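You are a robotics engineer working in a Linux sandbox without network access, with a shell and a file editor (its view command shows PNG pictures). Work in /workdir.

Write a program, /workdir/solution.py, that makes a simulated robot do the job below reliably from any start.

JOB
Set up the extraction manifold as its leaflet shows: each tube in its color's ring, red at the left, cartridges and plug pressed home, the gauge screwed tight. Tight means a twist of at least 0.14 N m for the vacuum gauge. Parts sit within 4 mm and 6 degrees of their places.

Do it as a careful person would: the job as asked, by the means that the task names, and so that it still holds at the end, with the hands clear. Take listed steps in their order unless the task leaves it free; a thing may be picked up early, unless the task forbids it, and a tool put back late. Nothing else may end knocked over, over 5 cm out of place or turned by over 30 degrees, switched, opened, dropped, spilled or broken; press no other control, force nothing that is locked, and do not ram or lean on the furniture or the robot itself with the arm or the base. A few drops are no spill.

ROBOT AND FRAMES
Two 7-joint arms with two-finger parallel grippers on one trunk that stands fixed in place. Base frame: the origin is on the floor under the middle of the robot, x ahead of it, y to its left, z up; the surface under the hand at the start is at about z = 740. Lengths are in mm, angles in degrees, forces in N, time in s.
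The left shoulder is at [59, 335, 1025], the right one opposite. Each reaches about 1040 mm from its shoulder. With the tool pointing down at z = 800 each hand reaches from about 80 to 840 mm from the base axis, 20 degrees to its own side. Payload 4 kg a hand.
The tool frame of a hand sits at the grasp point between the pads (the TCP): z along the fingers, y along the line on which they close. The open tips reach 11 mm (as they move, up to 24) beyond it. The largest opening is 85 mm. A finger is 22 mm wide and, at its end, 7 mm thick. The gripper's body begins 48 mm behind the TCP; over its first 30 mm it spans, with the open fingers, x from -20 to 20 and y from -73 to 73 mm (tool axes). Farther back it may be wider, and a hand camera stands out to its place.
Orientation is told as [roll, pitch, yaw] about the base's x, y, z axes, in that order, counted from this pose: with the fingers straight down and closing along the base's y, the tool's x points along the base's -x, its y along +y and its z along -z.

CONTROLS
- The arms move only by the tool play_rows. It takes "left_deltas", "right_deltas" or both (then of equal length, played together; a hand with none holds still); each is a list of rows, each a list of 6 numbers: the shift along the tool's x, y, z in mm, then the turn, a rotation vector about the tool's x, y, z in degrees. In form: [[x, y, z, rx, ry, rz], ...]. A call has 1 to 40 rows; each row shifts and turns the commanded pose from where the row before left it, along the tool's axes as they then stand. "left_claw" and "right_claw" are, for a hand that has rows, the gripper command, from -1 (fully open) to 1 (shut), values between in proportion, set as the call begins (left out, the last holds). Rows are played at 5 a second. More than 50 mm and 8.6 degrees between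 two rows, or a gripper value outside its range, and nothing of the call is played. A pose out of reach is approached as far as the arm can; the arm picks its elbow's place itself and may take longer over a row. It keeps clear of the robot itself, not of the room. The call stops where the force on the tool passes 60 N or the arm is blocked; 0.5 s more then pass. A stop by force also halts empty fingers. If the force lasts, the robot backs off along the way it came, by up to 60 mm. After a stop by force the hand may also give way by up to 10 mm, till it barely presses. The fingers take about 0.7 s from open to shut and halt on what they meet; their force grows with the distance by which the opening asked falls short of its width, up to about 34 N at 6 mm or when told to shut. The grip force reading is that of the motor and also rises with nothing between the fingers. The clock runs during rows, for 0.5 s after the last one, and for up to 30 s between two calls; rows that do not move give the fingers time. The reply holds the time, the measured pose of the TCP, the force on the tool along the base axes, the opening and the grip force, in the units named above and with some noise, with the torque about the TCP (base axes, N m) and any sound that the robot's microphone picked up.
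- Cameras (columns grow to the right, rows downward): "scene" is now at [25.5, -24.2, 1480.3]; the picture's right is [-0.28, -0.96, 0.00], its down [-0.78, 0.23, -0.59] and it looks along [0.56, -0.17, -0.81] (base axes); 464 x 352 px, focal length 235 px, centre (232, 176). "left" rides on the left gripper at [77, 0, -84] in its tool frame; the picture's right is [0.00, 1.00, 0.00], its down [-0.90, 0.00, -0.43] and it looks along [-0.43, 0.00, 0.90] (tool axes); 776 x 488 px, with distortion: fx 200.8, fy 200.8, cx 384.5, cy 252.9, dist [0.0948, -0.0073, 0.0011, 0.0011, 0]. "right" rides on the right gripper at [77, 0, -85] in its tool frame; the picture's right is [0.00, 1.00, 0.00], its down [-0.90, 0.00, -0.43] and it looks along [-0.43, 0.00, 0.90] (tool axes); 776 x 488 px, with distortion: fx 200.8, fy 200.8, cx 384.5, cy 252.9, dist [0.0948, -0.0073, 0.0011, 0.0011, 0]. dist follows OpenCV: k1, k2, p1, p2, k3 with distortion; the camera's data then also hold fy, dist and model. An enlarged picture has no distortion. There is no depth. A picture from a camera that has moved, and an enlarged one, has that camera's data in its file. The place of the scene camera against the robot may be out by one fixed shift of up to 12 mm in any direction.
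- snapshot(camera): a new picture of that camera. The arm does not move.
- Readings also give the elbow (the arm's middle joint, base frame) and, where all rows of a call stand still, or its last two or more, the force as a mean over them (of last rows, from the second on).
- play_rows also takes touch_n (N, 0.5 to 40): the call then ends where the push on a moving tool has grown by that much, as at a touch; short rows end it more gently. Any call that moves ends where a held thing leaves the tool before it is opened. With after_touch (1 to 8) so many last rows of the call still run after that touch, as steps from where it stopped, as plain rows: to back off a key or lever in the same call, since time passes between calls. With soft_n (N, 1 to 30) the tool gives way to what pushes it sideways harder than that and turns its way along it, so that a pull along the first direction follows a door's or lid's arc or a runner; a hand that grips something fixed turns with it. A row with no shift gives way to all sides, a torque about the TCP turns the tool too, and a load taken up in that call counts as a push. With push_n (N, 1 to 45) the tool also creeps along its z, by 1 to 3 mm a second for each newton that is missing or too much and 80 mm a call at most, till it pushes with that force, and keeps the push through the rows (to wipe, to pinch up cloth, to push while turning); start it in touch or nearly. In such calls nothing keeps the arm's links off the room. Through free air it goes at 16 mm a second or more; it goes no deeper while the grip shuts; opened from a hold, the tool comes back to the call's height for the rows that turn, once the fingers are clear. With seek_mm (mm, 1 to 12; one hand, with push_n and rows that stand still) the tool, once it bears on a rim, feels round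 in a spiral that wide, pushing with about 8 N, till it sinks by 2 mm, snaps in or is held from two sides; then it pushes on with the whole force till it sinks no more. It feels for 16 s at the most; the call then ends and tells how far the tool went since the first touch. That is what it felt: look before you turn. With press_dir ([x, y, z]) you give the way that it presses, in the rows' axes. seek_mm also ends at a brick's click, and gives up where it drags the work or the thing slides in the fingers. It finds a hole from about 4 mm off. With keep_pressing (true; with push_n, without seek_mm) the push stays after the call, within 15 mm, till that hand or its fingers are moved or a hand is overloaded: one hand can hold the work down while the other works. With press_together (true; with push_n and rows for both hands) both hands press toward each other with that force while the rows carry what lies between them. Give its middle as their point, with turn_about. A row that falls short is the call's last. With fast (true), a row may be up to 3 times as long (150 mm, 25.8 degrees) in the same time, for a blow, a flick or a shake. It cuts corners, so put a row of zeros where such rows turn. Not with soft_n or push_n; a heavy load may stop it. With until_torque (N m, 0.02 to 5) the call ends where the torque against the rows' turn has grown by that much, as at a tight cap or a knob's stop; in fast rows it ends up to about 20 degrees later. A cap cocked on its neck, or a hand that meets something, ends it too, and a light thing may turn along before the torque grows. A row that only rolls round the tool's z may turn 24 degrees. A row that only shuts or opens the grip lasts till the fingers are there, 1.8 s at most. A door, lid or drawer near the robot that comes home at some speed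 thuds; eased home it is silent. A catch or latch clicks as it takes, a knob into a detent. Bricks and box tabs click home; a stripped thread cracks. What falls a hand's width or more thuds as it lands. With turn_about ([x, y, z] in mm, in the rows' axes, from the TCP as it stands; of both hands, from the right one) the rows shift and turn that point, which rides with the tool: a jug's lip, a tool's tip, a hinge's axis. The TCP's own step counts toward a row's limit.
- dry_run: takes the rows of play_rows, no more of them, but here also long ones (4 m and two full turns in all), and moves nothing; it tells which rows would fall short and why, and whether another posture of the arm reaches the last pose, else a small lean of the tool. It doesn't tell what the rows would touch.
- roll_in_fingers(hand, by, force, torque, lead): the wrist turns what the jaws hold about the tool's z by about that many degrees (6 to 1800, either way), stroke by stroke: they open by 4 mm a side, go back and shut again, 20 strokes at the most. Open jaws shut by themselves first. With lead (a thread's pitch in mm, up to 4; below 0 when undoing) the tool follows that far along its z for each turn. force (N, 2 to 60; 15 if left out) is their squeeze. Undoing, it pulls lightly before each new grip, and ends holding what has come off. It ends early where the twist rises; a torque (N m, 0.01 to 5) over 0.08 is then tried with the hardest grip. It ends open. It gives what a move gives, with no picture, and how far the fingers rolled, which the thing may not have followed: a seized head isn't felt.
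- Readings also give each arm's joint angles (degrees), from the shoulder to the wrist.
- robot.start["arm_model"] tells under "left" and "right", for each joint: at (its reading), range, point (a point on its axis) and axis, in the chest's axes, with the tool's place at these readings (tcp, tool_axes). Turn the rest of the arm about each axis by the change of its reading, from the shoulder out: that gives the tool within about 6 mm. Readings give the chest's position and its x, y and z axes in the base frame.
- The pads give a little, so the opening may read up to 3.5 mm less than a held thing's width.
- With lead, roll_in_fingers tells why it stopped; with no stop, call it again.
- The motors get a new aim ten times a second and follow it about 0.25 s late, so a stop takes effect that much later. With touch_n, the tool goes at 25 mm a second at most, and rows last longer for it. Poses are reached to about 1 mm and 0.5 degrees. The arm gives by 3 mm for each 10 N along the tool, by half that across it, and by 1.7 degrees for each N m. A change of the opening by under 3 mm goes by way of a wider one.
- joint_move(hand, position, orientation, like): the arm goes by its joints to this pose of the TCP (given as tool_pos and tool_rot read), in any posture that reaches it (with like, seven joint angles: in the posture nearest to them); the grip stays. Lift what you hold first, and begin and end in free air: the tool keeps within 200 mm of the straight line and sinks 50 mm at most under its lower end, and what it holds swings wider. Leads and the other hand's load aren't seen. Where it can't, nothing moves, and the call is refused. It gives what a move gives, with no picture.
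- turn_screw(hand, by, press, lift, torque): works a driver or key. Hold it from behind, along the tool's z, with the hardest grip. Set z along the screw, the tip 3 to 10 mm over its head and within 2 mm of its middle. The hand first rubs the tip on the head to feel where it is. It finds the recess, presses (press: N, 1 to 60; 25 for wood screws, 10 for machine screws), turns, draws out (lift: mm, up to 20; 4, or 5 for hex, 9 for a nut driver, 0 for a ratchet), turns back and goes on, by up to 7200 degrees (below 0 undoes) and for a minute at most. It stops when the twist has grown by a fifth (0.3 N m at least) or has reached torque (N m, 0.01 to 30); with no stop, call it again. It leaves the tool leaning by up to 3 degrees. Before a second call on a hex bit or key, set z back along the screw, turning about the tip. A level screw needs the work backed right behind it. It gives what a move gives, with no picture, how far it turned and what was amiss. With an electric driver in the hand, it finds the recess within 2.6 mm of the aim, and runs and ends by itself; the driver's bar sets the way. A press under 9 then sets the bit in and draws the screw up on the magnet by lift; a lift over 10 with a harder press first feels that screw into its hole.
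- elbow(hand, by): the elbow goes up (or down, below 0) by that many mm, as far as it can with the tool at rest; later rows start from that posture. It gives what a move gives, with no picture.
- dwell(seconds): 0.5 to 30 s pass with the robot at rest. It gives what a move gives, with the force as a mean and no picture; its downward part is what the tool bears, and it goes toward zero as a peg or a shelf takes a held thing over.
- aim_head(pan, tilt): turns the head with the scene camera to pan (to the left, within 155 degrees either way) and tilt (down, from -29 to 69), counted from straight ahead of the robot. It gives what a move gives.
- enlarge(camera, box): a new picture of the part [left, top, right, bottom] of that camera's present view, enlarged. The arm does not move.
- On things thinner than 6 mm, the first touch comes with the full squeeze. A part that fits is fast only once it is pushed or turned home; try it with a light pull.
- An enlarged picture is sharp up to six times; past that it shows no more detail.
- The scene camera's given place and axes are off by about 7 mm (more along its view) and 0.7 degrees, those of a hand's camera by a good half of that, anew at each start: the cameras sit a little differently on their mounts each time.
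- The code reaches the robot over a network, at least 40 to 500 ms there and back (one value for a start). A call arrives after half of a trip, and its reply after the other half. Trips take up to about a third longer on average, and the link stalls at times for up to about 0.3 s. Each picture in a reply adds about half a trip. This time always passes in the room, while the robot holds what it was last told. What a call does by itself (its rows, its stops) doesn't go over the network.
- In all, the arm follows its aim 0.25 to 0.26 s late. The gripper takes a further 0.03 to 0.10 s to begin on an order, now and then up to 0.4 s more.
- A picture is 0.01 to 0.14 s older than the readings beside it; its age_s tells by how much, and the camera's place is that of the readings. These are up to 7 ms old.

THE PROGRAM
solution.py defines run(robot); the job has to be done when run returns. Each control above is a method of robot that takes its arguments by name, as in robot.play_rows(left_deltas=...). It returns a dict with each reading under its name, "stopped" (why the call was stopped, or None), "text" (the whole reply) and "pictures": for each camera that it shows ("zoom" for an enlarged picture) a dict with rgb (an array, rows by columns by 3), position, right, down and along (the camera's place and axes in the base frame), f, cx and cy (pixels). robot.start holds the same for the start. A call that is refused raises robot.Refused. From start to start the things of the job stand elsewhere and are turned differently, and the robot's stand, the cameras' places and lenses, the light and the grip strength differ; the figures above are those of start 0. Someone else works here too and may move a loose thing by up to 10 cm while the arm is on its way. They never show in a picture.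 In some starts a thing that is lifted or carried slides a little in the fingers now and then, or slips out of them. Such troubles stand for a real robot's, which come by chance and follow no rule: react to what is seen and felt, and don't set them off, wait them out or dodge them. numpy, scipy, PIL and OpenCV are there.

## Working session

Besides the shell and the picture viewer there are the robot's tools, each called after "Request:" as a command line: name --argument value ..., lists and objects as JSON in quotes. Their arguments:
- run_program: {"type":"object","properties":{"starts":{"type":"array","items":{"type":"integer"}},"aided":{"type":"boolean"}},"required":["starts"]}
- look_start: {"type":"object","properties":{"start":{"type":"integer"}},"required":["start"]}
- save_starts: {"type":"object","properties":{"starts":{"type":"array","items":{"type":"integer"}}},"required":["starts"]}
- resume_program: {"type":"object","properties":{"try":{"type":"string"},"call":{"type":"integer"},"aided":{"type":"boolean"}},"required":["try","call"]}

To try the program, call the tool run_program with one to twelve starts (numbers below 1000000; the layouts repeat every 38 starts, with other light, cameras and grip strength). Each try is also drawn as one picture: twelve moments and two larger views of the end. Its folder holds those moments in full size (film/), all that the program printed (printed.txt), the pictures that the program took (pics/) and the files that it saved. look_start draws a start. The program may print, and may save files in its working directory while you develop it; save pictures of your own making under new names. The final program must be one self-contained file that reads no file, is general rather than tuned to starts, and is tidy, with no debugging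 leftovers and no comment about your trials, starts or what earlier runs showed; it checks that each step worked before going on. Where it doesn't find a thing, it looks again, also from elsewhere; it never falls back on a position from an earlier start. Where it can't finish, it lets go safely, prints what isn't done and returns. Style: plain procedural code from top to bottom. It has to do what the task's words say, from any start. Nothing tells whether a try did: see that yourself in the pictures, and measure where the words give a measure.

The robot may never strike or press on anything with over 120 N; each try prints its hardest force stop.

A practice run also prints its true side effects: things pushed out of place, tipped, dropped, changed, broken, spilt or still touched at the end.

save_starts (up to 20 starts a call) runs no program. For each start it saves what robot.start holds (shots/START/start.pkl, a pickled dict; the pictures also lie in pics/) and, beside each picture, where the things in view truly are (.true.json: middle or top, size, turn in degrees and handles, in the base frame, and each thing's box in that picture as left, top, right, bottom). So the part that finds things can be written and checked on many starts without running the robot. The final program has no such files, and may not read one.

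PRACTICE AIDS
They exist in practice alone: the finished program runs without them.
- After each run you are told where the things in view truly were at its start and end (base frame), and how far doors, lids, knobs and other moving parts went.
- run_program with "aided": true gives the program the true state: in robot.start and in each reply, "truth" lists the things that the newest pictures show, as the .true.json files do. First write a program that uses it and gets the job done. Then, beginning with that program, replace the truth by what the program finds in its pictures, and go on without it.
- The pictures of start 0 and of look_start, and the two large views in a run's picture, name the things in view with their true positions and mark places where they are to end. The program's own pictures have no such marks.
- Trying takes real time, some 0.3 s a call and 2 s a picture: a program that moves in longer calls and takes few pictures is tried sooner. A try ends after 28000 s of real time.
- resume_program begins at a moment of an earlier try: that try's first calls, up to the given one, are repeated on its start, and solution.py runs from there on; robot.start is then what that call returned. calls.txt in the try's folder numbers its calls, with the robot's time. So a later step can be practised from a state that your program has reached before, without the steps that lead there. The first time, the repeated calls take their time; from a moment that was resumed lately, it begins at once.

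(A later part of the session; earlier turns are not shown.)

```bash
cd /workdir; ls; wc -l src/*.py; ls runs | tail; ls runs/030*
```

```text
data
dev
pics
runs
shots
solution.py
src
src_018
src_020
src_022
src_023
src_027
src_028
src_old
start0
truth.txt
  101 src/10_head.py
  288 src/20_models.py
  495 src/30_vision.py
   81 src/40_arm.py
  309 src/50_plan.py
  196 src/60_move.py
  451 src/70_job.py
 1921 total
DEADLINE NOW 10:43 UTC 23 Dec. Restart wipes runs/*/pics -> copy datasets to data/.
Commanded pose persists between calls (track it; stiction +-0.8 mm). Vertical tool reach: ~700 mm horizontal from shoulder (57,+-334) -> tilted grips needed. joint_move may be Refused.
Exp (dev/xlib.py, x1, x2; start 7): rack by post (tip 22 below post top) works, 1.1 N, seats at z=14. tube bottom seats z=18. lid origin seats z=77 (1.9 N), port top 131.
cartridge: flange grip works, first contact 2 mm in port, 'heard: snap' at ~10 N, seated bottom z=120.5; flange slides at ~17 N with 20 N grip.
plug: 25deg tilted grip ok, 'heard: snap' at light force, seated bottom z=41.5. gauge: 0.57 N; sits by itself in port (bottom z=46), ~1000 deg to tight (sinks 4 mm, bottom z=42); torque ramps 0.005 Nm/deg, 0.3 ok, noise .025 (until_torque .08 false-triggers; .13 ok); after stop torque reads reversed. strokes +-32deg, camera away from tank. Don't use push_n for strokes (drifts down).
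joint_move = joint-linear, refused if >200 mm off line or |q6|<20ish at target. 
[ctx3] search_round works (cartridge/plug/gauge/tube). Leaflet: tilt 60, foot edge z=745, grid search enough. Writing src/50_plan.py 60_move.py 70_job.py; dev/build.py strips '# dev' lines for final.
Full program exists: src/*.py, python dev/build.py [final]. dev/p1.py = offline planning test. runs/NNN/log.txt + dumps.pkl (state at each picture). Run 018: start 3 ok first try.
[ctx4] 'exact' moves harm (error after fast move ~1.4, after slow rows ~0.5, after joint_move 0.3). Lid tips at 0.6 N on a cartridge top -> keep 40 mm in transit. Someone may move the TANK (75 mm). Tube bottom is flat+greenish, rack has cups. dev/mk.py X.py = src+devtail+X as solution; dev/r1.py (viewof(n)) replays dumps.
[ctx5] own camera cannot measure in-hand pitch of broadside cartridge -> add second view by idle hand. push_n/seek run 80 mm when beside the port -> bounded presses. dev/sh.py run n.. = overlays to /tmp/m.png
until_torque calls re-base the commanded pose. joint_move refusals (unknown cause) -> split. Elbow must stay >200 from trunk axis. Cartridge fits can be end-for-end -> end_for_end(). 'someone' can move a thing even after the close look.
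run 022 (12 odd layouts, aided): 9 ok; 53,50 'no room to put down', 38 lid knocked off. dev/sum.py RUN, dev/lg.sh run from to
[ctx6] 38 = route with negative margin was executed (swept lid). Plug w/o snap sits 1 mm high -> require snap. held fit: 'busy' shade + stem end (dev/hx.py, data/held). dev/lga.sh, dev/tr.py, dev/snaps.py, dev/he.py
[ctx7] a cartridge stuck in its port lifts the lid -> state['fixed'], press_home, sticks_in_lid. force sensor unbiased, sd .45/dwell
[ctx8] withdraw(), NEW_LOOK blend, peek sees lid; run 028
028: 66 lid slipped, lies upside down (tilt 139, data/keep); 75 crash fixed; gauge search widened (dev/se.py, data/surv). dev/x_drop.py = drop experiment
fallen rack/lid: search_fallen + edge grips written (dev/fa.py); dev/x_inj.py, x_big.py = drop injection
028_start76
028_start95
029_start77
029_start80
029_start81
029_start85
030_start77
030_start80
030_start85
030_start87
runs/030_start77:
calls.txt
dumps.pkl
film
film.png
log.txt
pics
printed.txt
solution.py

runs/030_start80:
calls.txt
dumps.pkl
film
film.png
log.txt
pics
printed.txt
solution.py

runs/030_start85:
calls.txt
dumps.pkl
film
film.png
log.txt
pics
printed.txt
solution.py

runs/030_start87:
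calls.txt
dumps.pkl
film
film.png
log.txt
pics
printed.txt
solution.py
```

```bash
cd /workdir; cat src/10_head.py src/20_models.py
```

```text
"""Sets up the solid phase extraction manifold as its leaflet shows.

Order of work: the rack into the tank (red ring away from the valve block), the four tubes, the lid,
the four cartridges, the vent plug in the rear port, the vacuum gauge in the front port.
Things are found by fitting outline models to the hand cameras' pictures. Grips and paths are
chosen against a model of the arms and the bench. Lengths are in mm, poses are 4 x 4 matrices.
"""
import functools
import itertools
import time  # dev

import cv2
import numpy as np
from scipy.ndimage import map_coordinates
from scipy.spatial.transform import Rotation

TABLE = 740.0
HANDS = ("left", "right")
UP = np.array([0.0, 0.0, 1.0])
FINGERS_DOWN = np.diag([-1.0, 1.0, -1.0, 1.0])

state = {}      # the robot, its newest readings, its arms and cameras, what it holds and what is done
things = {}     # name -> pose


class Setback(Exception):
    """A step did not work out; it may be tried again."""


# ---------------------------------------------------------------- poses

def shift(x=0.0, y=0.0, z=0.0):
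    x, y, z = np.broadcast_arrays(x, y, z)
    pose = np.tile(np.eye(4), x.shape + (1, 1))
    pose[..., :3, 3] = np.stack([x, y, z], -1)
    return pose


def turn(axis, degrees):
    angle = np.radians(np.asarray(degrees, float))
    i, j = {"x": (1, 2), "y": (2, 0), "z": (0, 1)}[axis]
    pose = np.tile(np.eye(4), angle.shape + (1, 1))
    pose[..., i, i] = pose[..., j, j] = np.cos(angle)
    pose[..., j, i] = np.sin(angle)
    pose[..., i, j] = -np.sin(angle)
    return pose


def nudge(step):
    """The pose of a shift (mm) and a rotation vector (degrees)."""
    pose = shift(*step[:3])
    pose[:3, :3] = cv2.Rodrigues(np.radians(np.array(step[3:6], float)))[0]
    return pose


def step_between(a, b):
    change = inverse(a) @ b
    return np.r_[change[:3, 3], Rotation.from_matrix(change[:3, :3]).as_rotvec(degrees=True)]


def carry(pose, points):
    return np.asarray(points, float) @ np.swapaxes(pose[..., :3, :3], -1, -2) + pose[..., None, :3, 3]


def spot(pose, x=0.0, y=0.0, z=0.0):
    return pose[..., :3, :3] @ np.array([x, y, z]) + pose[..., :3, 3]


def norm(v):
    return np.linalg.norm(v, axis=-1)


def unit(v):
    return v / (norm(v)[..., None] + 1e-9)


def dot(a, b):
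    return (a * b).sum(-1)


def yaw_of(pose):
    return np.degrees(np.arctan2(pose[1, 0], pose[0, 0]))


def tilt_of(pose):
    return np.degrees(np.arccos(np.clip(pose[..., 2, 2], -1, 1)))


def along(origin, axis):
    """A pose with this origin and z axis whose y axis is level."""
    heading = np.degrees(np.arctan2(axis[..., 1], axis[..., 0]))
    tilt = np.degrees(np.arccos(np.clip(axis[..., 2], -1, 1)))
    return shift(*np.moveaxis(origin, -1, 0)) @ turn("z", heading) @ turn("y", tilt)


def grid(*axes):
    return np.array(list(itertools.product(*axes)), float).T


def inverse(pose):
    return np.linalg.inv(pose)


# ---------------------------------------------------------------- the things

HUES = {"red": (190, 50, 45), "yellow": (200, 160, 50), "green": (50, 130, 70), "blue": (50, 80, 160),
        "teal": (40, 100, 125), "purple": (110, 70, 150)}
SHADES = [*HUES, "light", "dark", "glass", "busy"]
RING_COLOURS = ("red", "yellow", "green", "blue")
ROW = (-57.0, -19.0, 19.0, 57.0)        # rings of the rack and ports of the lid, along their length
PLUG_PORT, GAUGE_PORT = (134.0, 26.0), (134.0, -26.0)
WIDE_SOCKETS = [(x, y) for x in (-24.2, 21.8) for y in (-92.4, -48.4, -4.4, 39.6)]
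SMALL_SOCKETS = [(-24.2, 89.5), (24.8, 89.5)]


def samples(shade, x, y, z, radius, angle, spun=1, upright=0, out=(1, 0), face=(0, 0), back=(0, 0), limit=0.1):
    """Points of an outline at which a shade falls off towards `out`, one row each.

    A point lies at `radius` and `angle` from (x, y, z); a spun one counts its angle from the viewer's side.
    Directions are (radial, axial). A point shows when `face` looks at the viewer and `back` does not.
    """
    limit = limit if any(face) else -1
    columns = (x, y, z, radius, np.radians(angle), spun, upright, *out, *face, *back, limit, SHADES.index(shade))
    return np.stack(np.broadcast_arrays(*columns), -1).reshape(-1, len(columns)).astype(float)


def circle(shade, radius, z, at=(0, 0), count=16, face=(0, 1), **sides):
    return samples(shade, *at, z, radius, (np.arange(count) + 0.5) * 360 / count, face=face, **sides)


def flanks(shade, radius, low, high, at=(0, 0), count=4, **sides):
    heights = low + (high - low) * (np.arange(count) + 0.5) / count
    return samples(shade, *at, heights, radius, np.array([[-90], [90]]), upright=1, **sides)


def corner(shade, radius, z, end, at=(0, 0), count=16):
    """The edge of a cylinder's upper (1) or lower (-1) end, where it stands against the background."""
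    return np.vstack([circle(shade, radius, z, at, count, out=(1, end), face=face, back=back, limit=0)
                      for face, back in (((0, end), (1, 0)), ((1, 0), (0, end)))])


def band(shade, radius, low, high, count):
    rims = [circle(shade, radius, z, count=20, out=(0, end), face=(1, 0)) for z, end in ((low, -1), (high, 1))]
    return np.vstack([flanks(shade, radius, low, high, count=count), *rims])


def frame(shade, x0, x1, half, z, sides="ends long", step=14, **facing):
    """The edges of a level rectangle."""
    rows = []
    facing = {"face": (0, 1), "spun": 0} | facing
    if "long" in sides:
        xs = np.arange(x0 + 5, x1 - 4, step)
        rows += [samples(shade, xs, sign * half, z, 0, 90 * sign, **facing) for sign in (-1, 1)]
    ys = np.linspace(5 - half, half - 5, int(2 * half / step) + 2)
    rows += [samples(shade, x, ys, z, 0, angle, **facing)
             for x, angle, side in ((x0, 180, "first"), (x1, 0, "last")) if side in sides or "ends" in sides]
    return np.vstack(rows)


def block(x0, x1, half, low, high, y=0.0):
    """A solid: its middle (x, y), its bottom and top, its half lengths and the radius that rounds it."""
    return [(x0 + x1) / 2, y, low, high, (x1 - x0) / 2, half, 0]


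def drum(radius, low, high, at=(0, 0)):
    return [*at, low, high, 0, 0, radius]


def tank_kind(*rim):
    return {
        "outline": np.vstack([
            *rim, frame("dark", 112, 154, 40, 35.4, "long last", 9, back=(1, 0)),
            frame("teal", -103.5, 157.7, 42.7, 4.7, face=(1, 0), out=(1, -1), limit=0),
            *[circle("yellow", 9.5, 48.5, port, back=(1, 0)) for port in (PLUG_PORT, GAUGE_PORT)],
            *[circle("yellow", 3.6, 46.8, port, out=(-1, 0)) for port in (PLUG_PORT, GAUGE_PORT)]]),
        "marks": [("yellow", 6, (*port, 48)) for port in (PLUG_PORT, GAUGE_PORT)], "clear": 0.8,
        "solids": np.array([
            block(-104, 158, 43, 0, 12), block(100, 154, 40, 0, 40), block(154, 176, 5, 21, 33),
            block(-100, 100, 2.5, 0, 97, 34.5), block(-100, 100, 2.5, 0, 97, -34.5), block(-100, -95, 37, 0, 97),
            block(95, 100, 37, 0, 97), drum(9, 40, 49, PLUG_PORT), drum(9, 40, 49, GAUGE_PORT)])}


def tube_kind(colour, x):
    return {
        "outline": np.vstack([band(colour, 7.9, 52.6, 69.6, 6), flanks("dark", 8, 8, 48, count=3),
                              corner("dark", 8, 75.5, 1, count=8)]),
        "in hand": [flanks("glass", 7.5, 0, 36, count=5), corner("glass", 7.5, 2.5, -1, count=32)],
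        "marks": [(colour, 6, 61, 6, 6)], "clear": 0.62, "solids": np.array([drum(8, 0, 75)]), "length": 75,
        "holds": [(45, 75, 8)], "base": "rack", "seats": [(x, 0, 4)], "mouth": 41, "slack": 3, "rise": 115}


def barrel(shade, radius, tip):
    return np.vstack([flanks(shade, radius, 13, 70, count=12), flanks(shade, tip, 1, 8),
                      corner(shade, tip - 0.6, 1.9 - tip, -1, count=6)])


def slab(length, half, low, high):
    """A light plate's edges, where they stand against the background, from whichever side it is seen."""
    return np.vstack([frame("light", -length, length, half, z, step=8, face=face, back=back, out=(1, end), limit=0)
                      for z, end in ((low, -1), (high, 1)) for face, back in (((0, end), (1, 0)), ((1, 0), (0, end)))])


def ladder():
    """The light strips that a rack on its side turns upwards: the edges of its base, its ring plate and its posts."""
    between_rings = (-76, -41, -35, -3, 3, 35, 41, 76)
    plates = [samples("light", xs, y, z, 0, 90, spun=0, out=(0, end), face=(1, 0))
              for xs, y, edges in ((np.arange(-85, 86, 10), 28.5, (0, 4.3)), (between_rings, 22, (39.2, 45.4)))
              for z, end in zip(edges, (-1, 1))]
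    posts = [samples("light", side * x, 12, np.arange(14, 80, 7), 0, 90 - 90 * side * out, spun=0, upright=1)
             for side in (-1, 1) for x, out in ((80.3, -1), (86, 1))]
    return np.vstack(plates + posts)


def stem_end(shade, z):
    return samples(shade, 0, 0, z, 3.2, np.arange(-75, 76, 25), out=(1, -1), face=(0, -1), limit=-0.8)


# outline, marks: what a thing looks like, and the patches by which it is first noticed
# in hand:        more of its outline, for when it is held up against any background
# clear:          the share of the outline that a clear picture bears out
# length, holds:  round parts only; their origin is the lower end, and they may be held at (bottom, top, radius)
# base, seats:    the thing it goes into, and where
# mouth, slack:   how far above its seat it enters, and how far above it a stop still counts as home
# rise:           from what height above its seat it is clear of its neighbours
KINDS = {
    "leaflet": {"solids": np.array([block(-120, 310, 480, -300, 2, -270)])},
    "tank": tank_kind(frame("dark", -99, 99, 36, 96.2), frame("dark", -95.1, 95.1, 32.1, 96.2, out=(-1, 0))),
    "covered tank": tank_kind(),
    "holder": {
        "outline": np.vstack([*[circle("light", 14.1, 30.7, at, 12) for at in WIDE_SOCKETS],
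                              *[circle("light", 10, 18.6, at, 12) for at in SMALL_SOCKETS],
                              frame("dark", -45, 45, 113.2, 1.6)]),
        "marks": [("dark", 5, (*at, 30)) for at in WIDE_SOCKETS] + [("dark", 5, (*at, 18)) for at in SMALL_SOCKETS],
        "clear": 0.67,
        "solids": np.array([block(-44, 44, 112, 0, 5), *[drum(14, 5, 32, at) for at in WIDE_SOCKETS],
                            *[drum(10, 5, 20, at) for at in SMALL_SOCKETS]])},
    "rack": {
        "outline": np.vstack([circle(colour, radius, 45.9, (x, 0), out=(out, 0))
                              for colour, x in zip(RING_COLOURS, ROW) for radius, out in ((15.3, 1), (11, -1))]),
        "marks": [(colour, 11, (x, 0, 46)) for colour, x in zip(RING_COLOURS, ROW)], "clear": 0.9,
        "solids": np.array([block(-92, 92, 29, 0, 4), block(-81, 81, 22, 0, 46),
                            block(-86, -80, 12, 0, 80), block(80, 86, 12, 0, 80)]),
        "base": "tank", "seats": [(0, 0, 14)], "mouth": 83, "slack": 5, "rise": 115},
    "lid": {
        "outline": np.vstack([
            *[part for x in ROW for part in (corner("teal", 7, 52.2, 1, (x, 0)), corner("teal", 6.5, 42.7, -1, (x, 0)),
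                                             flanks("teal", 6.5, 43, 52, (x, 0), 1))],
            frame("light", -99.8, 99.8, 36.8, 26.8, back=(1, 0)),
            frame("light", -99.8, 99.8, 36.8, 20.5, face=(1, 0), out=(1, -1), limit=0)]),
        "marks": [("teal", 5, (x, 0, 49)) for x in ROW[:2]], "clear": 0.83,
        "solids": np.array([block(-95, 95, 32, 0, 20), block(-100, 100, 37, 20, 27.5), block(-82, 82, 13, 27.5, 42),
                            *[drum(10, 42, 55, (x, 0)) for x in ROW]]),
        "base": "tank", "seats": [(0, 0, 77)], "mouth": 20, "slack": 6, "rise": 55},
    **{f"{colour} tube": tube_kind(colour, x) for colour, x in zip(RING_COLOURS, ROW)},
    "cartridge": {
        "outline": np.vstack([
            band("purple", 7.5, 49.4, 54.4, 3), flanks("light", 7.2, 14, 70, count=8), corner("light", 11, 74.7, 1),
            circle("light", 11, 74.7, limit=0.5), circle("light", 6.4, 74.7, count=12, out=(-1, 0), limit=0.5),
            flanks("light", 1.9, 1, 9, count=3), corner("light", 1.2, 0, -1, count=6)]),
        "in hand": [barrel("busy", 8.5, 2.7), barrel("glass", 7.4, 1.9), corner("busy", 11.6, 74, 1),
                    circle("busy", 11.7, 74.7, limit=0.3)],
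        "marks": [("purple", 4, 52, 6.5, 8)], "clear": 0.55,
        "solids": np.array([drum(2, 0, 10), drum(7.8, 10, 72.5), drum(11, 72.5, 75)]), "length": 75,
        "holds": [(14, 72.5, 7.8), (72.5, 75, 11)],
        "base": "lid", "seats": [(x, 0, 43.5) for x in ROW], "mouth": 10.5, "slack": 1.5, "rise": 110},
    "plug": {
        "outline": np.vstack([flanks("red", 7.4, 11, 26), corner("red", 7.5, 27.9, 1), corner("red", 7, 8.9, -1),
                              flanks("red", 3.8, 2, 7, count=3, face=(0, -1), limit=-0.6)]),
        "in hand": [stem_end("red", 1)],
        "marks": [("red", 6, 18, 0, 6)], "clear": 0.72,
        "solids": np.array([drum(4, 0, 9), drum(8, 9, 29)]), "length": 29, "holds": [(9, 28, 8)],
        "base": "tank", "seats": [(*PLUG_PORT, 41.5)], "mouth": 7.5, "slack": 1.5, "rise": 60},
    "gauge": {
        "outline": np.vstack([
            circle("light", 18.3, 35.3, count=24, limit=0.2), flanks("dark", 20.2, 20, 34),
            corner("dark", 20.3, 35.3, 1, count=24), corner("dark", 19.6, 17.8, -1, count=24),
            flanks("yellow", 3.7, 1, 8, count=3, face=(0, -1), limit=-0.4),
            flanks("yellow", 7, 10, 16, count=3, face=(0, -1), limit=-0.3)]),
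        "in hand": [stem_end("yellow", 0)],
        "marks": [("light", 11, 36, 0, 14), ("dark", 12, 27, 0, 8), ("yellow", 5, 9, 0, 7)], "clear": 0.72,
        "solids": np.array([drum(4, 0, 9), drum(8, 9, 18), drum(20, 18, 36)]), "length": 36,
        "holds": [(18, 36, 20)],
        "base": "tank", "seats": [(*GAUGE_PORT, 46.5)], "mouth": 4, "slack": 1.8, "rise": 60},
}
# rim, plate: a fallen thing's long upper edge (y, z), and the plate by which it is set up again (y, z, thickness)
KINDS |= {"fallen rack": KINDS["rack"] | {"outline": ladder(), "clear": 0.75, "seats": np.zeros((0, 3)),
                                          "rolls": [99], "rim": (28.5, 2), "plate": (22, 42.3, 6)},
          "fallen lid": KINDS["lid"] | {"outline": slab(99.8, 36.8, 20.5, 26.8), "seats": np.zeros((0, 3)),
                                        "rolls": range(19, 140, 15), "rim": (36.8, 23.6), "plate": (36.8, 23.6, 6.3)}}
KINDS |= {f"held {name}": kind | {"outline": np.vstack([kind["outline"], *kind.get("in hand", [])])}
          for name, kind in KINDS.items() if "base" in kind}
SPINS = turn("z", np.arange(0, 360, 15))
LARGE = ("tank", "holder", "rack", "lid")
SNAPPING = ("cartridge", "plug")
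ROUND = (*[colour + " tube" for colour in RING_COLOURS], *[f"cartridge {k}" for k in (1, 2, 3, 4)], "plug", "gauge")


def kind_of(name):
    if name == "tank" and is_placed("lid"):
        return "covered tank"
    return "fallen " * (name in state["fallen"]) + name.rstrip(" 1234")


def is_placed(name):
    return name in state["placed"]


def is_done(name):
    return name in state["fixed" if kind_of(name) in SNAPPING else "placed"]


def under_lid(name):
    return name in state["fixed"] and (name == "rack" or "tube" in name)


def middle(kind, pose):
    """The middle of the well-seen end of a round part, or the origin of a large thing."""
    return spot(pose, z=KINDS[kind].get("length", 0) * 0.68)


def lowest_point(kind, poses):
    if "length" not in KINDS[kind]:
        return carry(poses, np.vstack(hulls(kind)))[..., 2].min(-1)
    solids, rise = KINDS[kind]["solids"], poses[..., 2, 2, None]
    ends = np.minimum(solids[:, 2] * rise, solids[:, 3] * rise) - solids[:, 6] * np.sqrt(1 - np.minimum(rise ** 2, 1))
    return poses[..., 2, 3] + ends.min(-1)


def hulls(kind):
    """For each solid of a thing, points whose hull it is."""
    ring = np.c_[np.cos(np.arange(8) * np.pi / 4), np.sin(np.arange(8) * np.pi / 4)]
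    return [np.array([(*((x, y) + np.sign(way.round(3)) * (half_x, half_y) + way * radius), z)
                      for way in ring for z in (low, high)])
            for x, y, low, high, half_x, half_y, radius in KINDS[kind]["solids"]]


def spine(kind):
    """Balls (x, y, z, radius) along the axis of a round part."""
    return np.array([(0, 0, z, radius) for *_, low, high, _, _, radius in KINDS[kind]["solids"]
                     for z in np.arange(low + 1, high, 4)])


def gap_to(solids, points):
    """How far points are from the nearest of some solids."""
    flat = np.maximum(np.abs(points[..., None, :2] - solids[:, :2]) - solids[:, 4:6], 0)
    side = np.hypot(flat[..., 0], flat[..., 1]) - solids[:, 6]
    rise = np.maximum(solids[:, 2] - points[..., None, 2], points[..., None, 2] - solids[:, 3])
    return (np.hypot(np.maximum(side, 0), np.maximum(rise, 0)) + np.minimum(np.maximum(side, rise), 0)).min(-1)


def clearance(poses, balls, without=(), most=25.0):
    """For each pose, the least gap between balls (x, y, z, radius) that ride on it and the known things."""
    points = carry(poses, balls[..., :3])
    radii = np.broadcast_to(balls[..., 3], points.shape[:-1])
    gaps = np.full(radii.shape, most)
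    for name, pose in things.items():
        if name not in without and name != state["held"]:
            corners = np.vstack(hulls(kind_of(name)))
            local = carry(inverse(pose), points)
            near = np.maximum(corners.min(0) - local, local - corners.max(0)).max(-1) < radii + most
            gaps[near] = np.minimum(gaps[near], gap_to(KINDS[kind_of(name)]["solids"], local[near]) - radii[near])
    return gaps.min(-1)


def spun(kind, poses):
    """The poses, each followed by those that the thing's symmetry makes the same."""
    turns = SPINS if "length" in KINDS[kind] else SPINS[::12] if kind == "lid" else SPINS[:1]
    return (np.reshape(poses, (-1, 1, 4, 4)) @ turns).reshape(-1, 4, 4)


def free_seats(name):
    """The seats that other things have left for this one, with all its spins."""
    kind = kind_of(name)
    seats = things[KINDS[kind]["base"]] @ shift(*np.transpose(KINDS[kind]["seats"]))
    taken = [spot(things[other]) for other in state["placed"] if other != name and kind_of(other) == kind]
    return spun(kind, [seat for seat in seats if all(norm(spot(seat) - at) > 15 for at in taken)])


def seat_under(name, pose):
    """The seat in which a thing sits if it has this pose, or None."""
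    kind, base = kind_of(name), KINDS[kind_of(name)].get("base")
    aside, above, lean = (12, 16, 16) if kind == "cartridge" else (5.5, 3.2, 9)
    if base in things and (base == "tank" or is_placed(base)):
        for seat in free_seats(name):
            x, y, z = middle(kind, pose) - middle(kind, seat)
            straight = tilt_of(pose) < lean if name in ROUND else norm(step_between(seat, pose)[3:]) < 4
            if np.hypot(x, y) < aside and -max(above, 8) < z < above and straight:
                return seat
    return None
```

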